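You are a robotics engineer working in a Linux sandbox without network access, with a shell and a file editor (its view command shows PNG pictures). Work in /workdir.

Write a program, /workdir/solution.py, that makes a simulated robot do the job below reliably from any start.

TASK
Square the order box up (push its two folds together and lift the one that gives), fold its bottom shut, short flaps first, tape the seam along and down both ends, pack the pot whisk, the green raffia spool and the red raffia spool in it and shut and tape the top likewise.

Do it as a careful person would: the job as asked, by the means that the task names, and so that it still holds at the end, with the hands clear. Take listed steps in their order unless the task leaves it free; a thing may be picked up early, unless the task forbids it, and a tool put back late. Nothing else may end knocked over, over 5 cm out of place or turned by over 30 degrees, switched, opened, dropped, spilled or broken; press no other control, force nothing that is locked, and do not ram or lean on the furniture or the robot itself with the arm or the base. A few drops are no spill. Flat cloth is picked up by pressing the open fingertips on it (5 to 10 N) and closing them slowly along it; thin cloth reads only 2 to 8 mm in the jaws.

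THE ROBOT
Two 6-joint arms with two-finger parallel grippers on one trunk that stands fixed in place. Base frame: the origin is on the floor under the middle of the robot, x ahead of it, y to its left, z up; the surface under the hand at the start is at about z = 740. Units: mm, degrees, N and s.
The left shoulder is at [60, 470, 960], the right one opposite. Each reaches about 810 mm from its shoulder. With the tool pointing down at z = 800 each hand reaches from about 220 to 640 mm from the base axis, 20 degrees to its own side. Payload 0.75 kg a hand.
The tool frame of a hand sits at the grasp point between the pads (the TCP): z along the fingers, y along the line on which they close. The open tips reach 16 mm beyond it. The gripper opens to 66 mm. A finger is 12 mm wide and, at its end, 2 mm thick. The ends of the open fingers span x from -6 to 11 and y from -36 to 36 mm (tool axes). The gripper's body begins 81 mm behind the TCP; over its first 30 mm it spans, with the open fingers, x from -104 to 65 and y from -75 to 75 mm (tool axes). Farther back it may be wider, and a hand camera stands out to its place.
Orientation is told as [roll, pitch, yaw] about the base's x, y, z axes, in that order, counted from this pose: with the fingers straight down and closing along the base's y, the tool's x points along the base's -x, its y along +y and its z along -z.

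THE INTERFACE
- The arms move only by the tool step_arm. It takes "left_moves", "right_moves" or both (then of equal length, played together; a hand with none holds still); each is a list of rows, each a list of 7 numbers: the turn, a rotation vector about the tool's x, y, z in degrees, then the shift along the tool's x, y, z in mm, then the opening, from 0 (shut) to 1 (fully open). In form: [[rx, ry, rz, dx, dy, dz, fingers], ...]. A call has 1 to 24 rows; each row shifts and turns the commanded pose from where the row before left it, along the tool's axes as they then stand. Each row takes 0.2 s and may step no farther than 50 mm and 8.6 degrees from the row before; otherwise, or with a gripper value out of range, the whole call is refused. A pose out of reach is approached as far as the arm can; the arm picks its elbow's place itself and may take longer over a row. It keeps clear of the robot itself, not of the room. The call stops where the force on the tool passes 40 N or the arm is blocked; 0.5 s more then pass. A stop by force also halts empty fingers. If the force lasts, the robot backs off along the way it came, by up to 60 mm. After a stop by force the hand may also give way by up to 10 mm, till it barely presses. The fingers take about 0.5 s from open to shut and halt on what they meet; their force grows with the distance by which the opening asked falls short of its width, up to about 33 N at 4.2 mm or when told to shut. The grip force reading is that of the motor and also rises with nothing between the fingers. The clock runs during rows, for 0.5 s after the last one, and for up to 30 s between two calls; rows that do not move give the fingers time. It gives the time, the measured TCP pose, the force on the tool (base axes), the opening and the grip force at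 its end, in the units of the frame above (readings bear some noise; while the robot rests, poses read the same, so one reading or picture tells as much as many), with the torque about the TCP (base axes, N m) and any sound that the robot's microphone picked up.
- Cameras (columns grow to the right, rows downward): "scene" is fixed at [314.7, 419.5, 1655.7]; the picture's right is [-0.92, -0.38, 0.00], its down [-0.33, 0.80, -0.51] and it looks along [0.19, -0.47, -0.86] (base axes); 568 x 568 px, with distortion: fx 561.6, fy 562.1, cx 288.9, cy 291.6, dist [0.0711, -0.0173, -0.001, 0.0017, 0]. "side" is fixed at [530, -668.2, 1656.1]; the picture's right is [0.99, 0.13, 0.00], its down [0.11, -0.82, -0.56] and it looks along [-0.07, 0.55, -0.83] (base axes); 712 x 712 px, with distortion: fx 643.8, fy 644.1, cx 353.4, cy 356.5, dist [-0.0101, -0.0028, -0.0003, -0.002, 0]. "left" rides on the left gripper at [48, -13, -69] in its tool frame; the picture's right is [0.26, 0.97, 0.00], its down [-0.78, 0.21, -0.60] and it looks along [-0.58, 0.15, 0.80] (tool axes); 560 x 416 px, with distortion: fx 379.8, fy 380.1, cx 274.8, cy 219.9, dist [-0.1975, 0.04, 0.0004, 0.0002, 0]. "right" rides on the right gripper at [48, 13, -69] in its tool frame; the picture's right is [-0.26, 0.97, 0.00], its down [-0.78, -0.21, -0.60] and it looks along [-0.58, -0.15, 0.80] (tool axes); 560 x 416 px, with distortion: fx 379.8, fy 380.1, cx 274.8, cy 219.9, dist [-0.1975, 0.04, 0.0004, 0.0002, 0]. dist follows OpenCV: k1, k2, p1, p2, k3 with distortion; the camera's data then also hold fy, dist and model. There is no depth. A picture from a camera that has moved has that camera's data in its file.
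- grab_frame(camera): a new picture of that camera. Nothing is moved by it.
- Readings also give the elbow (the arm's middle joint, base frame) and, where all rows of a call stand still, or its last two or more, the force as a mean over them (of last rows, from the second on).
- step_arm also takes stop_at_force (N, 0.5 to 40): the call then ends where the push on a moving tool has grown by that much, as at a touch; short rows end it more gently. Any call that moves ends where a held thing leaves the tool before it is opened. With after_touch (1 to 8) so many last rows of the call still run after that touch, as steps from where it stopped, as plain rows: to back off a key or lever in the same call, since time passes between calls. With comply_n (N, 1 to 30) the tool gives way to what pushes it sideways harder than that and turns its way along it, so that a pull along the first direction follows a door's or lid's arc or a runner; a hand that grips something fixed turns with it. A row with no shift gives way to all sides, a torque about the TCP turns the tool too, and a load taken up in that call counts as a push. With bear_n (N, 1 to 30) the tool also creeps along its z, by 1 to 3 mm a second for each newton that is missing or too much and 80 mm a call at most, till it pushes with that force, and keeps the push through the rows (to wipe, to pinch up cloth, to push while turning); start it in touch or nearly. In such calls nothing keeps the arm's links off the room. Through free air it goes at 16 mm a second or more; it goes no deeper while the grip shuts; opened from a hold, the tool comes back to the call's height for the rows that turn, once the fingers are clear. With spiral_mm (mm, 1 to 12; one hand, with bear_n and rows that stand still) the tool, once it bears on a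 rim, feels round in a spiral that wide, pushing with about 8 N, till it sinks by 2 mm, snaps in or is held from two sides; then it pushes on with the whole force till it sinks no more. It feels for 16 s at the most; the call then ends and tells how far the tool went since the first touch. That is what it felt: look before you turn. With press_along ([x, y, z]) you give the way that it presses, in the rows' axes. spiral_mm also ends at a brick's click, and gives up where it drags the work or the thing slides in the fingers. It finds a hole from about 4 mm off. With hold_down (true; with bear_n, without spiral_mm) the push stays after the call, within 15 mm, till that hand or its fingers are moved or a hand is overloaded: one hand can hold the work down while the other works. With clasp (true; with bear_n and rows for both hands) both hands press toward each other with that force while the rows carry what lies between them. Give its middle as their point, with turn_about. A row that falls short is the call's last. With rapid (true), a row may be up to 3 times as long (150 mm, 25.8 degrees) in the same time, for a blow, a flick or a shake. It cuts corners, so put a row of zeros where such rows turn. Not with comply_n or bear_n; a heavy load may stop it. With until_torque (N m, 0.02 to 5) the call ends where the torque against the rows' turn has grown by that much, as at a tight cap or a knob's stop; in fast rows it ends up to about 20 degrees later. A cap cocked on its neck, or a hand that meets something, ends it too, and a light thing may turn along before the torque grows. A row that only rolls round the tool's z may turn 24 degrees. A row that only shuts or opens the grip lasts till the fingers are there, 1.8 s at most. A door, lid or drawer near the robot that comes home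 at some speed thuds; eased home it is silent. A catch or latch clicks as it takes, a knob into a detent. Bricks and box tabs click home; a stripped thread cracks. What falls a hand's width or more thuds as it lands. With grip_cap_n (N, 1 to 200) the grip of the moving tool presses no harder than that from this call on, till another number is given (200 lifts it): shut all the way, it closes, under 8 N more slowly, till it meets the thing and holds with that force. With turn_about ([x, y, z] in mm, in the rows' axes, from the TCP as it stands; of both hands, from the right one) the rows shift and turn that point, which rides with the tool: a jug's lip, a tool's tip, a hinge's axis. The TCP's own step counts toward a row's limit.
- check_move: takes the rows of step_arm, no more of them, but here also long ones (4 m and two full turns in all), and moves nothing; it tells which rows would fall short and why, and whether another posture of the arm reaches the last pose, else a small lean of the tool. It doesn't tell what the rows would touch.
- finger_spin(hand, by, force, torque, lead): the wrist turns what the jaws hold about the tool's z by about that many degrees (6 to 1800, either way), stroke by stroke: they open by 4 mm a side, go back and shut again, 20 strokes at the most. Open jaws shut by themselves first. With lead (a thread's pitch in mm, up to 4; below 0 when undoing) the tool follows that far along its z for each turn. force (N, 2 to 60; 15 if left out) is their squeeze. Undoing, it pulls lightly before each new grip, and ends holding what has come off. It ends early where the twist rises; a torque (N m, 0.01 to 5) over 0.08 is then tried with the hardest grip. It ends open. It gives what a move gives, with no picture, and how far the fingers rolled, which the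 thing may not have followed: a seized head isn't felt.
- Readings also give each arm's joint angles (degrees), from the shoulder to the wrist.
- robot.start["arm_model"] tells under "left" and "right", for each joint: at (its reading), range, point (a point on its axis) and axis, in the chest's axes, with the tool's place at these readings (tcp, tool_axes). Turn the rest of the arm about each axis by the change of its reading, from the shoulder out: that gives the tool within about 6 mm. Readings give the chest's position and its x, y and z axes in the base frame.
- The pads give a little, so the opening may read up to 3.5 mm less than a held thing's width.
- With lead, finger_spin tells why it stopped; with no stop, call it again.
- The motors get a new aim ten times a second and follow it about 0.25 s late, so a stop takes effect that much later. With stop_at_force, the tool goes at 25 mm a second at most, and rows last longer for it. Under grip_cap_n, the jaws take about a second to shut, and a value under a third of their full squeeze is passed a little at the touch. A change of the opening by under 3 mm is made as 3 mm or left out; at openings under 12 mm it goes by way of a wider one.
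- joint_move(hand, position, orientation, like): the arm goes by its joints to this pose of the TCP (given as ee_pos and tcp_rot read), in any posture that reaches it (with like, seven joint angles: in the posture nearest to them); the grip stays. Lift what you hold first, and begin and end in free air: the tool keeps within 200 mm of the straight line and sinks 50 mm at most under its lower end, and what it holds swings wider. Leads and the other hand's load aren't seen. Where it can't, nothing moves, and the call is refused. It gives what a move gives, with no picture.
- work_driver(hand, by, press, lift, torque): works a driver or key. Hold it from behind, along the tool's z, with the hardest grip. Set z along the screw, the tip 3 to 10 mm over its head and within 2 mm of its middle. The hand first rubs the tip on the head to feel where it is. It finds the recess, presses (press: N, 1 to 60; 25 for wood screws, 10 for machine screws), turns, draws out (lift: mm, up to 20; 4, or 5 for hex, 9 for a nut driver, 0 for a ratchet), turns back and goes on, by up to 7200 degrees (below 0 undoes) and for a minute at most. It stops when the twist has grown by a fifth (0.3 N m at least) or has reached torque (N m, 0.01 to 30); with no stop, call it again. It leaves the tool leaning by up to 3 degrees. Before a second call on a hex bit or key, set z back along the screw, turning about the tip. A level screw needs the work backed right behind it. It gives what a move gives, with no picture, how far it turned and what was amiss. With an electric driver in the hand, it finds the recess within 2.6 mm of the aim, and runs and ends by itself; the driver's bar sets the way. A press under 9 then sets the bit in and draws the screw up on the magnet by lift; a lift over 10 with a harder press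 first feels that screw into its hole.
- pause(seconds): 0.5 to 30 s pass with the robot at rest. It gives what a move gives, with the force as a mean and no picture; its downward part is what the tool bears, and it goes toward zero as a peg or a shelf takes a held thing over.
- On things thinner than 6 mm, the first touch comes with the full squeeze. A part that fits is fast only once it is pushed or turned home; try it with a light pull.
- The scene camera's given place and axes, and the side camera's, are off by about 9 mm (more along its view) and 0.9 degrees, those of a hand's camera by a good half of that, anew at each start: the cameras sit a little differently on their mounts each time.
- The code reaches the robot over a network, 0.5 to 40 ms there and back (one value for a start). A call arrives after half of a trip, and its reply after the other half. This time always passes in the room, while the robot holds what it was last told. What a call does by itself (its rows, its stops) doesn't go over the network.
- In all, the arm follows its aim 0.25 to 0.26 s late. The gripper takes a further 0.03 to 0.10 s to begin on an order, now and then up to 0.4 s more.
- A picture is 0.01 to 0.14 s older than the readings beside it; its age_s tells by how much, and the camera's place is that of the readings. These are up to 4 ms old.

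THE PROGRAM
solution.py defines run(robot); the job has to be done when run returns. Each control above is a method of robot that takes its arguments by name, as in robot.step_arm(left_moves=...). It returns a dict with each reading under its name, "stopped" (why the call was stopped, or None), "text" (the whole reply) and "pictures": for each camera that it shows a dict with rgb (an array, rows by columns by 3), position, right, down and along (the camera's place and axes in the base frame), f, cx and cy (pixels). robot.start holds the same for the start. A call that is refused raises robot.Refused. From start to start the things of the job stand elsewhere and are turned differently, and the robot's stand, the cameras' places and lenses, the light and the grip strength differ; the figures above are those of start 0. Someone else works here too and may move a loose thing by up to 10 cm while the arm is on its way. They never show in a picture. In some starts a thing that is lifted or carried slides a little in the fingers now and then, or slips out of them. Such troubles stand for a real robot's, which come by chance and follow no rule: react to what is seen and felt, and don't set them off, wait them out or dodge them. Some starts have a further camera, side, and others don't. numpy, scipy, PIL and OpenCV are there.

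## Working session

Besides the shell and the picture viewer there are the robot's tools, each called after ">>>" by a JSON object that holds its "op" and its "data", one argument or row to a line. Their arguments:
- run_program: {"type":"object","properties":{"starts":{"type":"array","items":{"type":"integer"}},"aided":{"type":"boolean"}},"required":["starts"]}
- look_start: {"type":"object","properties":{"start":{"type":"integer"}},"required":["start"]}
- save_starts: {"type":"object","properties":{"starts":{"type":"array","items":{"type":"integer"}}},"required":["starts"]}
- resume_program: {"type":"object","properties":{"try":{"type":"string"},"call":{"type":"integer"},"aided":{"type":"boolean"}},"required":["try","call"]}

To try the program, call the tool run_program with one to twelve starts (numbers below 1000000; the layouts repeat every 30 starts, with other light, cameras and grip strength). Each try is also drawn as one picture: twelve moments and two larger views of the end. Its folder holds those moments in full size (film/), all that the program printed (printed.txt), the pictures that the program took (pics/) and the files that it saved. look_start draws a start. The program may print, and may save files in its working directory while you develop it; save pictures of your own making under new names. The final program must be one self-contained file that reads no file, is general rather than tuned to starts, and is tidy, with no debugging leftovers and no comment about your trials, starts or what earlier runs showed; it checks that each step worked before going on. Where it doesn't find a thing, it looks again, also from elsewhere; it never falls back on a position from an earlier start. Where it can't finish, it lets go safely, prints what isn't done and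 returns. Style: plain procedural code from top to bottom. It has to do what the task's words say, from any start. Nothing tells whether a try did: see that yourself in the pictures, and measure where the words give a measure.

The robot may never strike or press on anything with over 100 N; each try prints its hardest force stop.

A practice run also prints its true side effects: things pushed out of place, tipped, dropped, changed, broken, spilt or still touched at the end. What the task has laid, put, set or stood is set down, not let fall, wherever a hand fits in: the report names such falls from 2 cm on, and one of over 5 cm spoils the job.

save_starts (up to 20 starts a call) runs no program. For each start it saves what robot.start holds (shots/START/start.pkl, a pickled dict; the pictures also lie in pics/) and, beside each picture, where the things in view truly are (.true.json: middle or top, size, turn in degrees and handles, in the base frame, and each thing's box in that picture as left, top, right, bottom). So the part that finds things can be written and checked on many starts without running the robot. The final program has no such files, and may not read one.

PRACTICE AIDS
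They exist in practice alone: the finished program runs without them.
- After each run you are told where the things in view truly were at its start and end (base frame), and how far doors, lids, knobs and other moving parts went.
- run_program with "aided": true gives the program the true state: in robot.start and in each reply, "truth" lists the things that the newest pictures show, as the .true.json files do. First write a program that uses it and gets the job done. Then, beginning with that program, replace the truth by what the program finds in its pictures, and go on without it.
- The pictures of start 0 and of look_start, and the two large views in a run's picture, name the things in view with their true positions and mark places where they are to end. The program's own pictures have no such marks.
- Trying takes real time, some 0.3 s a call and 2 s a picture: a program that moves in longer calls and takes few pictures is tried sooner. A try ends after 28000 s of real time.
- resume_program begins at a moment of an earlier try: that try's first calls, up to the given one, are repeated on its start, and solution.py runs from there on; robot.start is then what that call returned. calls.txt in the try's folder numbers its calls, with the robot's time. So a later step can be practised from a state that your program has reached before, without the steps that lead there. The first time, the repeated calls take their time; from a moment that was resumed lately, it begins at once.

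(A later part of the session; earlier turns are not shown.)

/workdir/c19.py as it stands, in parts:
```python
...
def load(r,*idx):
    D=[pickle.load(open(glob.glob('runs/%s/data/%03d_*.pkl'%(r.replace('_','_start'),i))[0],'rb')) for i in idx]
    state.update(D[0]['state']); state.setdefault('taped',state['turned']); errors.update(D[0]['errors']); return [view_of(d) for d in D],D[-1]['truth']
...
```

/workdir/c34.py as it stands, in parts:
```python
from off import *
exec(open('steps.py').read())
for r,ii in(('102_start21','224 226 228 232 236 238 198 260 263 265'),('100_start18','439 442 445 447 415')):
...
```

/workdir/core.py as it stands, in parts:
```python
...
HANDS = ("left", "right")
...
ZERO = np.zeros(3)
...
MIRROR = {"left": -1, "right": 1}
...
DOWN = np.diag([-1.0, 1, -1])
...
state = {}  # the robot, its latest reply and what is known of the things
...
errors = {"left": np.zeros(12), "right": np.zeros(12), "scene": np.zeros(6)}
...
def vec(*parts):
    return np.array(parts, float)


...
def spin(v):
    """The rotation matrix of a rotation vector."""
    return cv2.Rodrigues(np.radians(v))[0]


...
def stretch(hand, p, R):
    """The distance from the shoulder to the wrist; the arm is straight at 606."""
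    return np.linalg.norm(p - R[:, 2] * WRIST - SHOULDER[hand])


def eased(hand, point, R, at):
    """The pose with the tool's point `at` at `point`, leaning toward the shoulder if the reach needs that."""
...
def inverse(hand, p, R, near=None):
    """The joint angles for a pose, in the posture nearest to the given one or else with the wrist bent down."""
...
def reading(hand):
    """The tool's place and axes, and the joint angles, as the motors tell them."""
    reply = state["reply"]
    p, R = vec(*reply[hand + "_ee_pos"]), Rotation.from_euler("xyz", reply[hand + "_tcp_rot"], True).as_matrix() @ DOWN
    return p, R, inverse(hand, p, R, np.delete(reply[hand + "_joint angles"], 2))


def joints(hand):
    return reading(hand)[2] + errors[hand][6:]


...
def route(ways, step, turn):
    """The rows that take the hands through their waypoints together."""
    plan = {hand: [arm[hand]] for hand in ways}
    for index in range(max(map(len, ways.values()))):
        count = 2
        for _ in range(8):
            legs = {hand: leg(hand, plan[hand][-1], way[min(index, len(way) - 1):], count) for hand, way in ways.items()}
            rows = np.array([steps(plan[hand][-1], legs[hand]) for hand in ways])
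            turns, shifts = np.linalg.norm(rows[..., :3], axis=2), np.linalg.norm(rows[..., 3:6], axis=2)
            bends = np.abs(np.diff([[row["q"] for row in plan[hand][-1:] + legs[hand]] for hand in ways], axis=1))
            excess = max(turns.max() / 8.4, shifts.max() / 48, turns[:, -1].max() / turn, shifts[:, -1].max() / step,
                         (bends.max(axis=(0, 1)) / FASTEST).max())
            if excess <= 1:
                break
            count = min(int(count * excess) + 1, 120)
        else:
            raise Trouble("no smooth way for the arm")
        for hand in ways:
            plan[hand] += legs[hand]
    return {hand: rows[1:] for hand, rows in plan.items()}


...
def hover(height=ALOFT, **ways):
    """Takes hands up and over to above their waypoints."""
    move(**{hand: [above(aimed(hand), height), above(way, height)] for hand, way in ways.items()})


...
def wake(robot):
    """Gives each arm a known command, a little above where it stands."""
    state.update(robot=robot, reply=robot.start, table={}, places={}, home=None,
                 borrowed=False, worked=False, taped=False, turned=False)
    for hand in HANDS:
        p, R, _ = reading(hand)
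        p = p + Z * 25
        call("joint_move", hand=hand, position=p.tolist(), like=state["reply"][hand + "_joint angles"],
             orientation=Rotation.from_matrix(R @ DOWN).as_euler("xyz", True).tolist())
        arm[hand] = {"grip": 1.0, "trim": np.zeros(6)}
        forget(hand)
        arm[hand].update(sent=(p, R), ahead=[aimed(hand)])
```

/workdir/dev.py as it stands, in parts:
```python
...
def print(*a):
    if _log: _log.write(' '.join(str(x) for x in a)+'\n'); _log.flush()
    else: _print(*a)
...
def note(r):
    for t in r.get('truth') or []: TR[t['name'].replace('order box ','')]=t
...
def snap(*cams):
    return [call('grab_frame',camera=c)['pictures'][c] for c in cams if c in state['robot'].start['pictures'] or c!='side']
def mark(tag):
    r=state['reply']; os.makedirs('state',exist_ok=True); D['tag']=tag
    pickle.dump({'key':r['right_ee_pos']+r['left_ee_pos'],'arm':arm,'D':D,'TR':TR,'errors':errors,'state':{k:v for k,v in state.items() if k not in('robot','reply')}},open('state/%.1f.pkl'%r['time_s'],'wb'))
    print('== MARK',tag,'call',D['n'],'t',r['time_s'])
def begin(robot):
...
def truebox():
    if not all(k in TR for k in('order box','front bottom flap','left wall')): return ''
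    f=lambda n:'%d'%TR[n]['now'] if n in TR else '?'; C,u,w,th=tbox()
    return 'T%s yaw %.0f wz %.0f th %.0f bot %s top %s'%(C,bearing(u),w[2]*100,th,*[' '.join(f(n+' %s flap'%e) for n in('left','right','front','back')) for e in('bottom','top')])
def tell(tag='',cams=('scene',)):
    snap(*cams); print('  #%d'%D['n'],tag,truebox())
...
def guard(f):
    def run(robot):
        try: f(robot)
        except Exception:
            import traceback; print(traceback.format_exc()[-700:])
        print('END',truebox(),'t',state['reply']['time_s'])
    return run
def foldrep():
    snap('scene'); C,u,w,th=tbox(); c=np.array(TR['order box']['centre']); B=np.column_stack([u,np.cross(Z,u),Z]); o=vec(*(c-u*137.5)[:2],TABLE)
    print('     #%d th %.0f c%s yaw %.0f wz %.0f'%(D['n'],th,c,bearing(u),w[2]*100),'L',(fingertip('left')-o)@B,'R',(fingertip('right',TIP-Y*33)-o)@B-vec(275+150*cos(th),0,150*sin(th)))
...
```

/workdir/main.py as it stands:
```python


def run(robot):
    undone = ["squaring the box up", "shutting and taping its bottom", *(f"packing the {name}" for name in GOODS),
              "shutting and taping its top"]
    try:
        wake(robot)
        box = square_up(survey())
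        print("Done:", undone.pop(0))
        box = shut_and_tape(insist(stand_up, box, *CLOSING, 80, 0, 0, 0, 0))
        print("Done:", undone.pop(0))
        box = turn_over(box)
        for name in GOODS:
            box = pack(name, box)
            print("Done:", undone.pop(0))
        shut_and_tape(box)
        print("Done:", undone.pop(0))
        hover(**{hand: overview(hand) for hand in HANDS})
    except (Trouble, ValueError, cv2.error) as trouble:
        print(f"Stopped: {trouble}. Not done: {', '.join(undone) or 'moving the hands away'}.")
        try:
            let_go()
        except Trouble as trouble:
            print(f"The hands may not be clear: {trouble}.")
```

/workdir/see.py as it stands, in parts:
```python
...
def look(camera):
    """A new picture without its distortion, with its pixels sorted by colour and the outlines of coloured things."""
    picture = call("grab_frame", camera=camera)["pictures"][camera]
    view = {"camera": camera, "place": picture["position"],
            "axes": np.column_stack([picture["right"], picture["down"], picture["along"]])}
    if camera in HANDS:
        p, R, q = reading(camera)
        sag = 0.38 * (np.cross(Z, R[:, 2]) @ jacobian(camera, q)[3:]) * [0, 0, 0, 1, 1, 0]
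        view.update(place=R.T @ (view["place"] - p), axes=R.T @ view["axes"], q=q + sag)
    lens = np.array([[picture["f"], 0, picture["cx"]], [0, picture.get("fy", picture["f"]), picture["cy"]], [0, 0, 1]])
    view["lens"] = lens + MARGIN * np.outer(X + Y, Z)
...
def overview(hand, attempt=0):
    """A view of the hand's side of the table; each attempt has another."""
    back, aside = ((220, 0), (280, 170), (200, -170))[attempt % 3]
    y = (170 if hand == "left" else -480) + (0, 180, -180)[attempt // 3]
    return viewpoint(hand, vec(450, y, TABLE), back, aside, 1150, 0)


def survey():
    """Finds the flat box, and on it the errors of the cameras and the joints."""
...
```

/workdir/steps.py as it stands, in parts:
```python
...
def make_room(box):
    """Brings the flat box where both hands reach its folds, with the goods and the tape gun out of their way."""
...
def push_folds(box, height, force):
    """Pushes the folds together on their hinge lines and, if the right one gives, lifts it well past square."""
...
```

View /workdir/v/a.png

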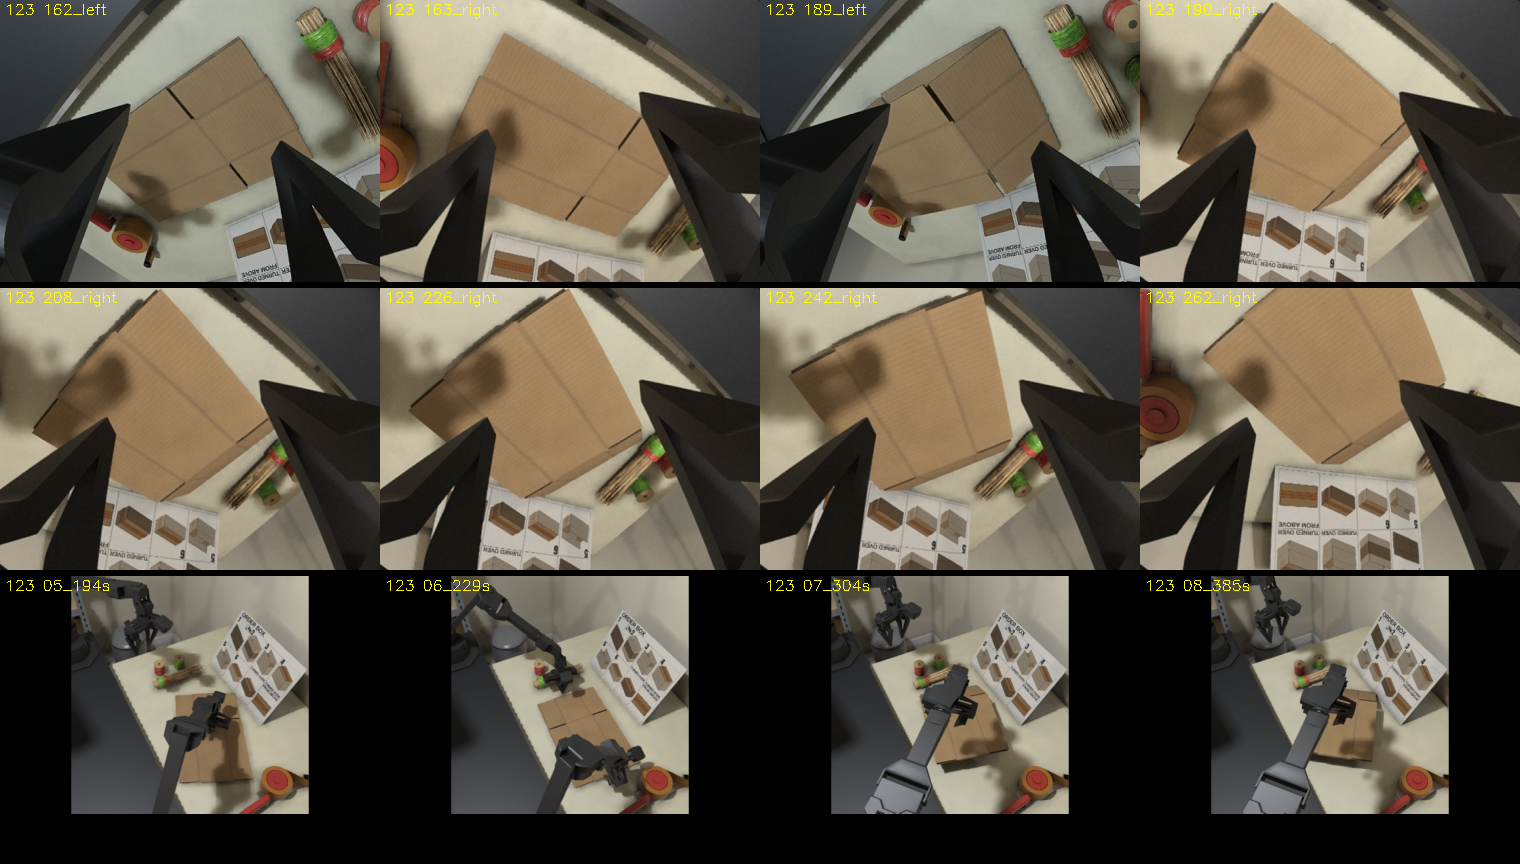

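```bash
cd /workdir && python3 - <<'EOF'
s=open('core.py').read()
s=s.replace('''        p, R, _ = reading(hand)
        p = p + Z * 25
''','''        p, R, _ = reading(hand)
        p, R = eased(hand, p + Z * 25, R, ZERO)
''')
s=s.replace('''bends = np.abs(np.diff([[row["q"] for row in plan[hand][-1:] + legs[hand]] for hand in ways], axis=1))''','''bends = np.abs(np.diff([[row["q"] for row in legs[hand]] for hand in ways], axis=1))''')
open('core.py','w').write(s)
EOF
cat > c36.py <<'EOF'
import pickle,glob,numpy as np
exec(open('core.py').read()+open('see.py').read()+open('steps.py').read())
S=[pickle.load(open(f,'rb')) for f in sorted(glob.glob('shots/*/start.pkl'),key=lambda f:int(f.split('/')[1]))]
for h in HANDS:
    P=np.array([s[h+'_ee_pos'] for s in S]); print(h,P.min(0),P.max(0), np.abs([s[h+'_tcp_rot'] for s in S]).max(0))
print(len(S),S[1]['right_ee_pos'],S[-1]['right_ee_pos'])
class Fake:
    class Refused(Exception): pass
    def __init__(s,start): s.start=dict(start); s.now={k:v for k,v in start.items() if k!='pictures'}; s.now.update(text='',stopped=None); s.n=0
    def put(s,h,p,R):
        s.now[h+'_ee_pos']=list(p); s.now[h+'_tcp_rot']=list(Rotation.from_matrix(R@DOWN).as_euler('xyz',True)); s.now[h+'_joint angles']=list(np.insert(inverse(h,p,R),2,0))
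    def joint_move(s,hand,position,orientation,like):
        s.put(hand,vec(*position)-Z*np.random.uniform(-3,10),Rotation.from_euler('xyz',orientation,True).as_matrix()@DOWN); return dict(s.now)
    def step_arm(s,**k):
        for r in k.values():
            r=np.array(r); assert np.linalg.norm(r[:,:3],axis=1).max()<8.6 and np.linalg.norm(r[:,3:6],axis=1).max()<50; s.n+=len(r)
        return dict(s.now)
rng=np.random.default_rng(0); bad=0
for i in range(300):
    f=Fake(S[i%len(S)])
    if i>=len(S):
        for h in HANDS:
            while True:
                p=vec(rng.uniform(230,560),rng.uniform(-60,560)*-MIRROR[h],rng.uniform(900,1120)); R=spin(rng.normal(0,3,3))@DOWN
                if stretch(h,p,R)<600: break
            f.put(h,p,R)
        f.start=dict(f.now)
    try:
        wake(f); hover(**{h:overview(h) for h in HANDS})
    except Trouble as t: print(i,t,f.start['left_ee_pos'],f.start['right_ee_pos']); bad+=1
print('bad',bad)
EOF
python3 c36.py
```

```text
left [264.8  54.3 974.5] [ 461.4  347.  1078.2] [0.9 0.9 0.3]
right [ 270.3 -309.6  974.3] [ 445.9   -8.5 1080.5] [0.9 0.8 0.4]
31 [283.1, -52.7, 1065.4] [351.9, -8.5, 974.3]
bad 0
```

```bash
cd /workdir
cat > e1.py <<'EOF'
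TRACE['push_folds']=foldrep
def job(robot):
    begin(robot); box=survey(); box=make_room(box); state['box']=box
    push_folds(box,8.5,18); tell('end')
run=guard(job)
EOF
./mk see.py steps.py main.py dev.py e1.py
```

```text
(no output)
```

>>> {"op": "run_program", "data": {
  "starts": [123],
  "aided": true
}}

```text
start 123: the program ran to its end; ended at 222 s after 148 calls; force stops 0; side effects: none; picture: runs/109_start123/film.png
truly, at the start (base frame, mm): order box middle [455.0, -102.0, 742.0], turned -116.0 degrees; pot whisk middle [297.0, 252.0, 764.0], turned -175.0 degrees; order box inside top [405.0, -78.0, 818.0], turned -116.0 degrees; green raffia spool middle [457.0, 136.0, 768.0], turned 3.0 degrees; red raffia spool middle [433.0, 234.0, 768.0], turned 152.0 degrees; order box front bottom flap middle [365.0, -59.0, 742.0], turned to 0.0 degrees (shut 90.0, open 0.0); order box back bottom flap middle [301.0, -194.0, 751.0], turned to 0.0 degrees (shut 90.0, open 0.0); order box left bottom flap middle [396.0, -4.0, 748.0], turned to 0.0 degrees (shut 90.0, open 0.0); order box right bottom flap middle [277.0, -253.0, 744.0], turned to -0.0 degrees (shut 90.0, open 0.0); order box back wall middle [390.0, -237.0, 751.0], turned to 178.0 degrees (shut 90.0, open 0.0); order box left wall middle [482.0, -45.0, 748.0], turned to 2.0 degrees (shut 90.0, open 0.0); order box right wall middle [363.0, -294.0, 744.0], turned to 2.0 degrees (shut 90.0, open 0.0); order box front top flap middle [544.0, -145.0, 742.0], turned to 0.0 degrees (shut 90.0, open 0.0); order box back top flap middle [479.0, -280.0, 751.0], turned to 0.0 degrees (shut 90.0, open 0.0); order box left top flap middle [567.0, -87.0, 748.0], turned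 to 0.0 degrees (shut 90.0, open 0.0); order box right top flap middle [448.0, -335.0, 744.0], turned to -0.0 degrees (shut 90.0, open 0.0)
truly, at the end (base frame, mm): order box middle [415.0, -103.0, 742.0], turned -96.0 degrees; pot whisk middle [458.0, 206.0, 765.0], turned -90.0 degrees; order box inside top [361.0, -97.0, 818.0], turned -96.0 degrees; green raffia spool middle [527.0, 287.0, 768.0], turned 3.0 degrees; red raffia spool middle [435.0, 291.0, 768.0], turned 152.0 degrees; order box left wall middle [429.0, 37.0, 819.0], turned to 90.8 degrees (shut 90.0, open 0.0); order box back wall middle [415.0, -100.0, 895.0], turned to 89.2 degrees (shut 90.0, open 0.0); order box left bottom flap middle [335.0, 47.0, 819.0], turned to 0.0 degrees (shut 90.0, open 0.0); order box left top flap middle [524.0, 28.0, 819.0], turned to 0.0 degrees (shut 90.0, open 0.0); order box back bottom flap middle [317.0, -90.0, 895.0], turned to 0.0 degrees (shut 90.0, open 0.0); order box right wall middle [401.0, -240.0, 819.0], turned to 90.8 degrees (shut 90.0, open 0.0); order box back top flap middle [514.0, -110.0, 895.0], turned to 0.0 degrees (shut 90.0, open 0.0); order box right bottom flap middle [307.0, -231.0, 819.0], turned to 0.0 degrees (shut 90.0, open 0.0); order box right top flap middle [496.0, -249.0, 819.0], turned to 0.0 degrees (shut 90.0, open 0.0); order box front bottom flap middle [317.0, -93.0, 742.0], turned to 0.4 degrees (shut 90.0, open 0.0); order box front top flap middle [513.0, -112.0, 742.0], turned to 0.2 degrees (shut 90.0, open 0.0)
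truly, parts that move: order box front bottom flap turns from 90 (shut) to 0 (open) degrees: 0 at the start, 0 to 0.4 on the way, 0.4 at the end; order box back bottom flap turns from 90 (shut) to 0 (open) degrees: 0 at the start, 0 to 0 on the way, 0 at the end; order box left bottom flap turns from 90 (shut) to 0 (open) degrees: 0 at the start, 0 to 0 on the way, 0 at the end; order box right bottom flap turns from 90 (shut) to 0 (open) degrees: -0 at the start, -0 to -0 on the way, 0 at the end; order box back wall turns from 90 (shut) to 0 (open) degrees: 178 at the start, 45 to 178 on the way, 89.2 at the end; order box left wall turns from 90 (shut) to 0 (open) degrees: 2 at the start, 2 to 135 on the way, 90.8 at the end; order box right wall turns from 90 (shut) to 0 (open) degrees: 2 at the start, 2 to 135 on the way, 90.8 at the end; order box front top flap turns from 90 (shut) to 0 (open) degrees: 0 at the start, 0 to 0.2 on the way, 0.2 at the end
```

```bash
cd /workdir; cut -c1-190 runs/108_start123/log.txt
```

```text
cut: runs/108_start123/log.txt: No such file or directory
```

```bash
cd /workdir && cut -c1-190 runs/109_start123/log.txt
```

```text
#30 calibrate [423 -175 -116] min 0.88 T[422 -169 746] yaw -116 w L[-9 -3 3 39 -11 -48] R[-7 -3 8 1 1 -9]
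#42 reach_for red r 0.87 [434 230] err [1 -4]
#57 reach_for green 0.76 [457 133] err [-0 -3]
#72 reach_for pot w 0.61 [300 247 95] err [3 -5]
#85 find_box [424 -174 -116 2] 0.90 T[422 -169 746] yaw -116 wz 0 th 2 bot 0 0 0 0 top 0 0 0 0
== MARK make_room call 85 t 128.5
#95 find_box [438 -135 -114 2] 0.91 T[422 -169 746] yaw -116 wz 0 th 2 bot 0 0 0 0 top 0 0 0 0
== MARK make_room call 95 t 144.9
#105 find_box [435 -132 -114 2] 0.91 T[422 -169 746] yaw -116 wz 0 th 2 bot 0 0 0 0 top 0 0 0 0
== MARK make_room call 105 t 162.9
#114 find_box [423 -118 -94 1] 0.89 T[423 -114 746] yaw -94 wz 0 th 2 bot 0 0 0 0 top 0 0 0 0
== MARK make_room call 114 t 177.3
 push_folds:885 l e[-2 0 2] F[-13 10 -9] w0 q[39 27 49 14 95 -53] | r e[-1 -0 -7] F[-8 -3 -5] w66 q[17 -1 88 14 89 21]
     #116 th 2 c[428 -39 742] yaw -94 wz 0 L [-11 -9 327] R [20 -12 313]
 push_folds:886 l e[1 -2 3] F[1 -1 4] w0 q[39 41 86 20 45 -69] | r e[-4 -1 -4] F[1 1 4] w66 q[17 24 120 26 34 -0]
     #118 th 2 c[428 -39 742] yaw -94 wz 0 L [-10 -6 18] R [21 -15 6]
 push_folds:888 l e[-0 1 5] F[-4 5 17] w0 q[39 43 86 21 43 -70] | r e[0 1 5] F[-2 -2 19] w66 q[17 26 120 29 31 -3]
     #123 th 2 c[428 -39 742] yaw -94 wz 0 L [-12 -8 1] R [18 -11 -5]
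 push_folds:895 r e[-1 0 -0] F[6 2 -8] w66 q[17 25 120 27 32 -1]
     #125 th 2 c[428 -39 742] yaw -94 wz 0 L [-12 -8 1] R [20 -12 -1]
 push_folds:895 r e[-2 0 -1] F[5 2 -8] w66 q[17 25 120 27 33 -1]
     #127 th 2 c[428 -39 742] yaw -94 wz 0 L [-12 -8 1] R [20 -13 1]
 push_folds:895 r e[-2 0 -1] F[6 3 -8] w66 q[17 24 120 27 33 -1]
     #129 th 2 c[428 -39 742] yaw -94 wz 0 L [-12 -8 1] R [20 -13 2]
 push_folds:895 r e[-2 0 0] F[6 2 -8] w66 q[17 24 120 27 33 -1]
     #131 th 2 c[428 -39 742] yaw -94 wz 0 L [-12 -8 1] R [19 -13 4]
 push_folds:900 l e[-1 2 0] F[8 6 4] w0 q[39 43 87 21 43 -70] | r e[-0 -4 0] F[4 -13 -4] w66 q[21 24 120 26 33 -0]
     #133 th 2 c[430 -28 742] yaw -96 wz 0 L [-1 -14 1] R [6 -18 4]
 push_folds:915 l e[-0 0 0] F[4 14 3] w0 q[39 43 87 21 43 -70] | r e[-2 1 -1] F[5 -16 -8] w66 q[22 21 121 25 34 7]
     #135 th 10 c[429 -28 742] yaw -96 wz 0 L [-2 -13 1] R [5 -19 4]
 push_folds:917 l e[-0 0 0] F[8 7 3] w0 q[39 43 87 21 42 -70] | r e[1 2 3] F[-1 -14 -2] w66 q[25 14 116 19 44 16]
     #138 th 36 c[429 -29 742] yaw -96 wz 0 L [-3 -13 1] R [5 -17 2]
 push_folds:925 l e[2 3 -1] F[3 3 5] w0 q[36 48 89 72 39 -115] | r e[-2 2 -1] F[-5 -8 5] w66 q[33 12 104 15 56 29]
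     #140 th 94 c[421 -100 745] yaw -97 wz 0 L [-4 -12 3] R [9 -18 3]
 push_folds:926 l e[-2 -1 -6] F[-0 -1 -7] w0 q[31 25 94 54 52 -94]
     #142 th 94 c[417 -98 742] yaw -96 wz 0 L [-48 -9 168] R [5 -18 3]
 push_folds:927 r e[2 -3 4] F[-8 -12 12] w66 q[42 27 89 13 53 41]
     #144 th 135 c[417 -102 742] yaw -96 wz 0 L [-52 -10 170] R [5 -15 4]
 push_folds:929 r e[-2 1 -2] F[2 1 -6] w66 q[32 7 97 14 68 31]
     #147 th 91 c[415 -103 742] yaw -96 wz 0 L [-52 -7 173] R [5 -15 72]
  #148 end T[415 -102 819] yaw -96 wz 0 th 91 bot 0 0 0 0 top 0 0 0 0
END T[415 -102 819] yaw -96 wz 0 th 91 bot 0 0 0 0 top 0 0 0 0 t 221.4
```

```bash
cd /workdir && cat > e1.py <<'EOF'
def job(robot):
    state.update(robot=robot,reply=robot.start); note(robot.start)
    errors['left'][6:]=vec(-9,-3,3,39,-11,-48)/10; errors['right'][6:]=vec(-7,-3,8,1,1,-9)/10
    snap('left','right','side'); foldrep(); print(truebox()); print(state['reply']['left_force'],state['reply']['right_force'],joints('left'),joints('right'))
run=guard(job)
EOF
./mk see.py steps.py main.py dev.py e1.py
```

```text
(no output)
```

>>> {"op": "resume_program", "data": {
  "try": "107_start123",
  "call": 155,
  "aided": true
}}

```text
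start 123: the program ran to its end; ended at 246 s after 3 calls; force stops 0; side effects: order box right is still touched; order box back is still touched; order box left is still touched; picture: runs/110_start123/film.png
truly, at the start (base frame, mm): order box middle [455.0, -102.0, 742.0], turned -116.0 degrees; pot whisk middle [297.0, 252.0, 764.0], turned -175.0 degrees; order box inside top [405.0, -78.0, 818.0], turned -116.0 degrees; green raffia spool middle [457.0, 136.0, 768.0], turned 3.0 degrees; red raffia spool middle [433.0, 234.0, 768.0], turned 152.0 degrees; order box front bottom flap middle [365.0, -59.0, 742.0], turned to 0.0 degrees (shut 90.0, open 0.0); order box back bottom flap middle [301.0, -194.0, 751.0], turned to 0.0 degrees (shut 90.0, open 0.0); order box left bottom flap middle [396.0, -4.0, 748.0], turned to 0.0 degrees (shut 90.0, open 0.0); order box right bottom flap middle [277.0, -253.0, 744.0], turned to -0.0 degrees (shut 90.0, open 0.0); order box back wall middle [390.0, -237.0, 751.0], turned to 178.0 degrees (shut 90.0, open 0.0); order box left wall middle [482.0, -45.0, 748.0], turned to 2.0 degrees (shut 90.0, open 0.0); order box right wall middle [363.0, -294.0, 744.0], turned to 2.0 degrees (shut 90.0, open 0.0); order box front top flap middle [544.0, -145.0, 742.0], turned to 0.0 degrees (shut 90.0, open 0.0); order box back top flap middle [479.0, -280.0, 751.0], turned to 0.0 degrees (shut 90.0, open 0.0); order box left top flap middle [567.0, -87.0, 748.0], turned to 0.0 degrees (shut 90.0, open 0.0); order box right top flap middle [448.0, -335.0, 744.0], turned to -0.0 degrees (shut 90.0, open 0.0)
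truly, at the end (base frame, mm): order box middle [415.0, -109.0, 744.0], turned -96.0 degrees; pot whisk middle [454.0, 205.0, 765.0], turned -89.0 degrees; order box inside top [361.0, -104.0, 820.0], turned -96.0 degrees; green raffia spool middle [496.0, 281.0, 768.0], turned 4.0 degrees; red raffia spool middle [394.0, 286.0, 768.0], turned 152.0 degrees; order box left wall middle [432.0, 36.0, 822.0], turned to 96.0 degrees (shut 90.0, open 0.0); order box right wall middle [401.0, -241.0, 819.0], turned to 96.0 degrees (shut 90.0, open 0.0); order box left bottom flap middle [338.0, 47.0, 822.0], turned to 0.0 degrees (shut 90.0, open 0.0); order box back wall middle [417.0, -95.0, 897.0], turned to 84.0 degrees (shut 90.0, open 0.0); order box left top flap middle [526.0, 26.0, 822.0], turned to 0.0 degrees (shut 90.0, open 0.0); order box right bottom flap middle [306.0, -230.0, 818.0], turned to 0.0 degrees (shut 90.0, open 0.0); order box back bottom flap middle [319.0, -84.0, 897.0], turned to 0.0 degrees (shut 90.0, open 0.0); order box right top flap middle [495.0, -251.0, 818.0], turned to 0.0 degrees (shut 90.0, open 0.0); order box back top flap middle [515.0, -106.0, 897.0], turned to 0.0 degrees (shut 90.0, open 0.0); order box front bottom flap middle [317.0, -98.0, 744.0], turned to 0.1 degrees (shut 90.0, open 0.0); order box front top flap middle [514.0, -120.0, 744.0], turned to 0.2 degrees (shut 90.0, open 0.0)
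truly, parts that move: order box front bottom flap turns from 90 (shut) to 0 (open) degrees: 0 at the start, 0 to 0.1 on the way, 0.1 at the end; order box back bottom flap turns from 90 (shut) to 0 (open) degrees: 0 at the start, 0 to 0 on the way, 0 at the end; order box left bottom flap turns from 90 (shut) to 0 (open) degrees: 0 at the start, 0 to 0 on the way, 0 at the end; order box right bottom flap turns from 90 (shut) to 0 (open) degrees: -0 at the start, -0 to -0 on the way, 0 at the end; order box back wall turns from 90 (shut) to 0 (open) degrees: 178 at the start, 84 to 178 on the way, 84 at the end; order box left wall turns from 90 (shut) to 0 (open) degrees: 2 at the start, 2 to 96 on the way, 96 at the end; order box right wall turns from 90 (shut) to 0 (open) degrees: 2 at the start, 2 to 96 on the way, 96 at the end; order box front top flap turns from 90 (shut) to 0 (open) degrees: 0 at the start, 0 to 0.2 on the way, 0.2 at the end
```

```bash
cd /workdir; d=$(ls -d runs/*_start123 | tail -1); echo $d; cut -c1-190 $d/log.txt; ls $d/pics | grep png
```

```text
runs/110_start123
     #3 th 96 c[415 -109 744] yaw -96 wz 0 L [-6 -6 3] R [7 -19 3]
T[416 -101 820] yaw -96 wz 0 th 96 bot 0 0 0 0 top 0 0 0 0
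[1.9, 1.5, 2.5] [-8.7, -9.6, -0.1] [37 49 88 71 40 -114] [33 12 104 14 56 30]
END T[416 -101 820] yaw -96 wz 0 th 96 bot 0 0 0 0 top 0 0 0 0 t 245.4
186_left.png
187_right.png
188_scene.png
```

>>> {"op": "resume_program", "data": {
  "try": "107_start123",
  "call": 157,
  "aided": true
}}

```text
start 123: the program ran to its end; ended at 251 s after 3 calls; force stops 0; side effects: none; picture: runs/111_start123/film.png
truly, at the start (base frame, mm): order box middle [455.0, -102.0, 742.0], turned -116.0 degrees; pot whisk middle [297.0, 252.0, 764.0], turned -175.0 degrees; order box inside top [405.0, -78.0, 818.0], turned -116.0 degrees; green raffia spool middle [457.0, 136.0, 768.0], turned 3.0 degrees; red raffia spool middle [433.0, 234.0, 768.0], turned 152.0 degrees; order box front bottom flap middle [365.0, -59.0, 742.0], turned to 0.0 degrees (shut 90.0, open 0.0); order box back bottom flap middle [301.0, -194.0, 751.0], turned to 0.0 degrees (shut 90.0, open 0.0); order box left bottom flap middle [396.0, -4.0, 748.0], turned to 0.0 degrees (shut 90.0, open 0.0); order box right bottom flap middle [277.0, -253.0, 744.0], turned to -0.0 degrees (shut 90.0, open 0.0); order box back wall middle [390.0, -237.0, 751.0], turned to 178.0 degrees (shut 90.0, open 0.0); order box left wall middle [482.0, -45.0, 748.0], turned to 2.0 degrees (shut 90.0, open 0.0); order box right wall middle [363.0, -294.0, 744.0], turned to 2.0 degrees (shut 90.0, open 0.0); order box front top flap middle [544.0, -145.0, 742.0], turned to 0.0 degrees (shut 90.0, open 0.0); order box back top flap middle [479.0, -280.0, 751.0], turned to 0.0 degrees (shut 90.0, open 0.0); order box left top flap middle [567.0, -87.0, 748.0], turned to 0.0 degrees (shut 90.0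, open 0.0); order box right top flap middle [448.0, -335.0, 744.0], turned to -0.0 degrees (shut 90.0, open 0.0)
truly, at the end (base frame, mm): pot whisk middle [454.0, 205.0, 765.0], turned -89.0 degrees; order box inside top [372.0, -20.0, 818.0], turned -98.0 degrees; green raffia spool middle [496.0, 281.0, 768.0], turned 4.0 degrees; red raffia spool middle [394.0, 286.0, 768.0], turned 152.0 degrees; order box back wall middle [409.0, -147.0, 835.0], turned to 143.5 degrees (shut 90.0, open 0.0); order box back bottom flap middle [311.0, -134.0, 835.0], turned to 0.0 degrees (shut 90.0, open 0.0); order box back top flap middle [507.0, -161.0, 835.0], turned to 0.0 degrees (shut 90.0, open 0.0); order box left wall middle [437.0, 50.0, 790.0], turned to 36.5 degrees (shut 90.0, open 0.0); order box right wall middle [398.0, -225.0, 787.0], turned to 36.5 degrees (shut 90.0, open 0.0); order box right bottom flap middle [304.0, -212.0, 787.0], turned to 0.0 degrees (shut 90.0, open 0.0); order box left bottom flap middle [343.0, 63.0, 790.0], turned to 0.0 degrees (shut 90.0, open 0.0); order box front bottom flap middle [328.0, -14.0, 742.0], turned to 0.1 degrees (shut 90.0, open 0.0); order box left top flap middle [531.0, 36.0, 790.0], turned to 0.0 degrees (shut 90.0, open 0.0); order box right top flap middle [492.0, -238.0, 787.0], turned to 0.0 degrees (shut 90.0, open 0.0); order box front top flap middle [524.0, -42.0, 742.0], turned to 0.2 degrees (shut 90.0, open 0.0); leaflet middle [740.0, 22.0, 873.0], turned -89.0 degrees
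truly, parts that move: order box front bottom flap turns from 90 (shut) to 0 (open) degrees: 0 at the start, 0 to 0.1 on the way, 0.1 at the end; order box back bottom flap turns from 90 (shut) to 0 (open) degrees: 0 at the start, 0 to 0 on the way, 0 at the end; order box left bottom flap turns from 90 (shut) to 0 (open) degrees: 0 at the start, 0 to 0 on the way, 0 at the end; order box right bottom flap turns from 90 (shut) to 0 (open) degrees: -0 at the start, -0 to -0 on the way, 0 at the end; order box back wall turns from 90 (shut) to 0 (open) degrees: 178 at the start, 84.1 to 178 on the way, 143.5 at the end; order box left wall turns from 90 (shut) to 0 (open) degrees: 2 at the start, 2 to 95.9 on the way, 36.5 at the end; order box right wall turns from 90 (shut) to 0 (open) degrees: 2 at the start, 2 to 95.9 on the way, 36.5 at the end; order box front top flap turns from 90 (shut) to 0 (open) degrees: 0 at the start, 0 to 0.2 on the way, 0.2 at the end
```

```bash
cd /workdir; d=$(ls -d runs/*_start123 | tail -1); echo $d; cut -c1-190 $d/log.txt; ls $d/pics | grep png; ./P 3 480 110_123:186,187,188 111_123:188,189,190
```

```text
runs/111_start123
     #3 th 36 c[426 -28 742] yaw -98 wz 0 L [22 -13 173] R [-146 -18 15]
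T[418 -88 788] yaw -98 wz 0 th 36 bot 0 0 0 0 top 0 0 0 0
[2.2, -2.3, -7.1] [-8.2, -8.3, 1.2] [31 25 93 54 52 -94] [43 28 89 13 53 40]
END T[418 -88 788] yaw -98 wz 0 th 36 bot 0 0 0 0 top 0 0 0 0 t 251.2
189_left.png
190_right.png
191_scene.pngTraceback (most recent call last):
  File "/workdir/./P", line 8, in <module>
    f=sorted(glob.glob(d+'/film/*.png'))[int(i[1:])] if i[0]=='f' else glob.glob(d+'/pics/%03d_*.png'%int(i))[0]
                                                                       ~~~~~~~~~~~~~~~~~~~~~~~~~~~~~~~~~~~~~~^^^
IndexError: list index out of range
```

View /workdir/v/a.png

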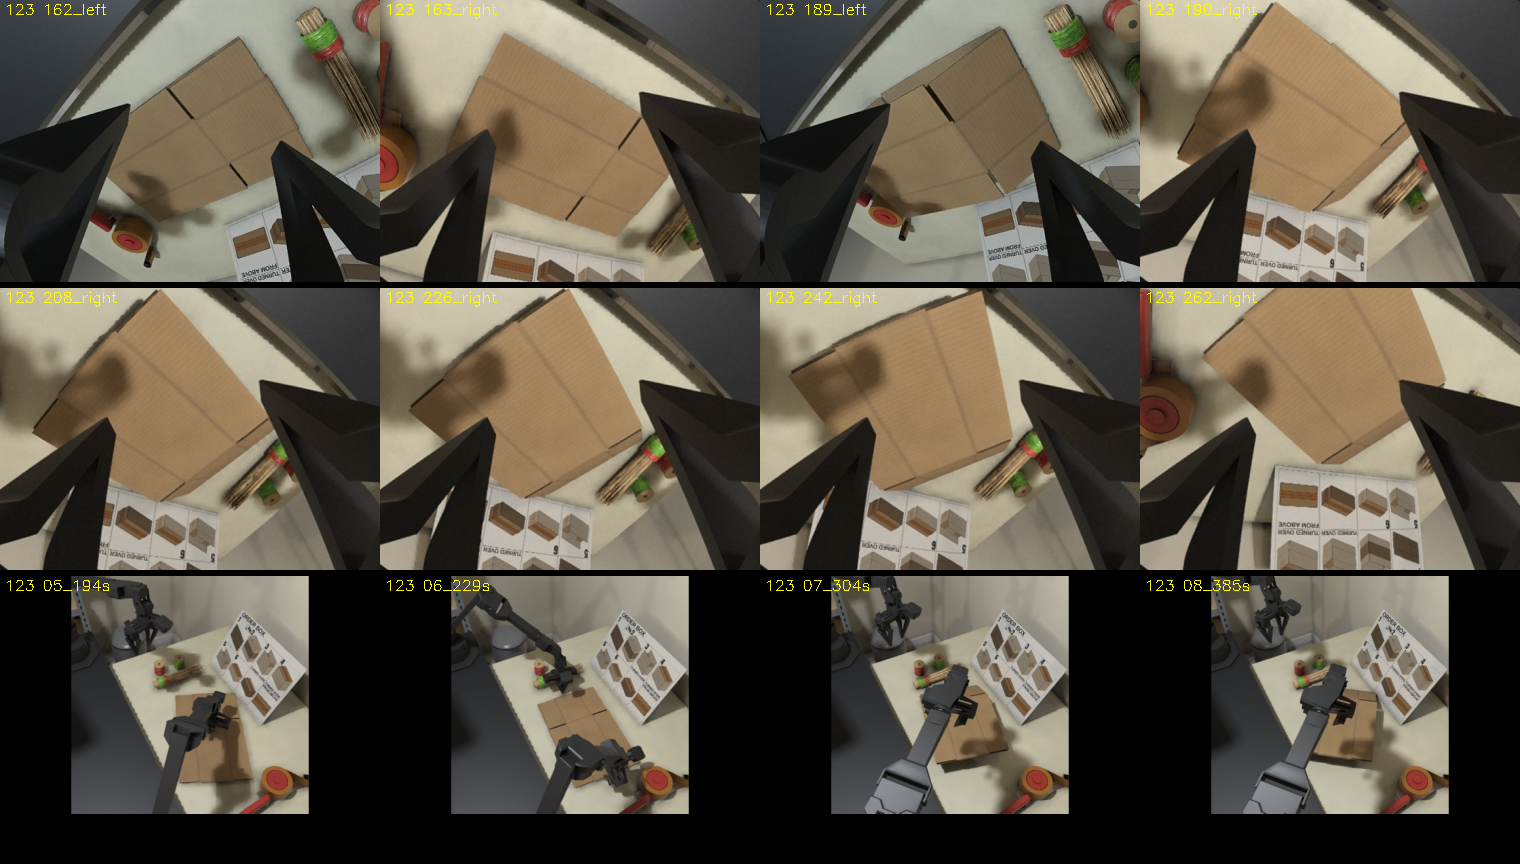

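```bash
cd /workdir && for s in 107_start120 107_start125 107_start122; do ls runs/$s/pics | grep png | sed 's/.png//' | awk -F_ '$1>335 && $1<500' | tr '\n' ' '; echo; echo; done
```

```text
336_scene 337_left 338_right 352_scene 353_left 354_right 356_scene 357_left 358_right 362_left 364_left 377_scene 378_left 379_right 383_left 385_left 398_scene 399_left 400_right 404_left 406_left 429_scene 430_left 431_right 442_scene 443_left 444_right 464_scene 465_right 466_left 470_right 472_right 482_left 486_left 495_left 497_left 499_left 

336_left 337_right 344_scene 345_left 346_right 356_scene 357_left 358_right 370_scene 371_left 372_right 385_scene 386_left 387_right 389_scene 390_left 391_right 395_left 397_left 413_scene 414_left 415_right 419_left 421_left 437_scene 438_left 439_right 443_left 445_left 467_scene 468_left 469_right 471_scene 472_left 473_right 485_scene 486_left 487_right 

336_right 351_scene 352_left 353_right 355_scene 356_left 357_right 361_left 363_left 379_scene 380_left 381_right 385_left 387_left 403_scene 404_left 405_right 409_left 411_left 436_scene 437_left 438_right 449_scene 450_left 451_right 471_scene 472_right 473_left 477_right 479_right 488_left 493_left 497_left 
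```

```bash
cd /workdir && ./P 4 380 107_120:378,379,399,400 107_125:414,415,438,439 107_122:380,381,404,405
```

```text
(no output)
```

View /workdir/v/a.png

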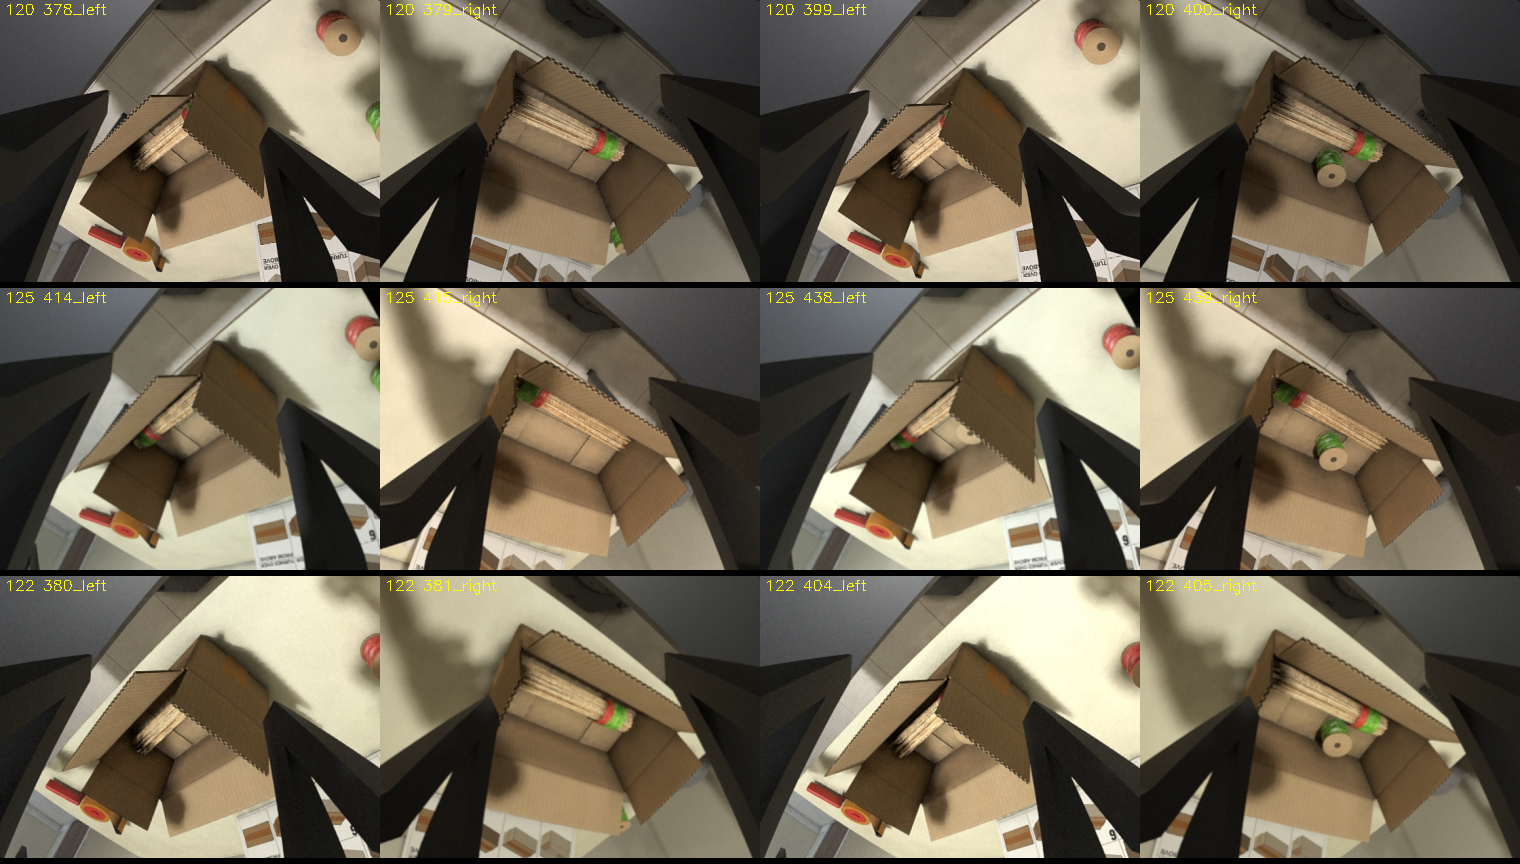

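```bash
cd /workdir && ls runs/107_start125/pics | grep png | sed 's/.png//' | awk -F_ '$1>500 && $1<700' | tr '\n' ' '; ./P 4 380 107_125:580,581,680,681,776,777,875,876
```

```text
506_scene 507_right 508_left 512_right 514_right 522_left 526_left 529_left 539_left 541_left 543_left 572_right 575_scene 576_left 577_right 580_left 581_right 583_scene 584_left 585_right 605_scene 606_right 607_left 611_right 613_right 622_left 628_left 633_left 640_left 642_left 644_left 672_right 675_scene 676_left 677_right 680_left 681_right 683_scene 684_left 685_right 
```

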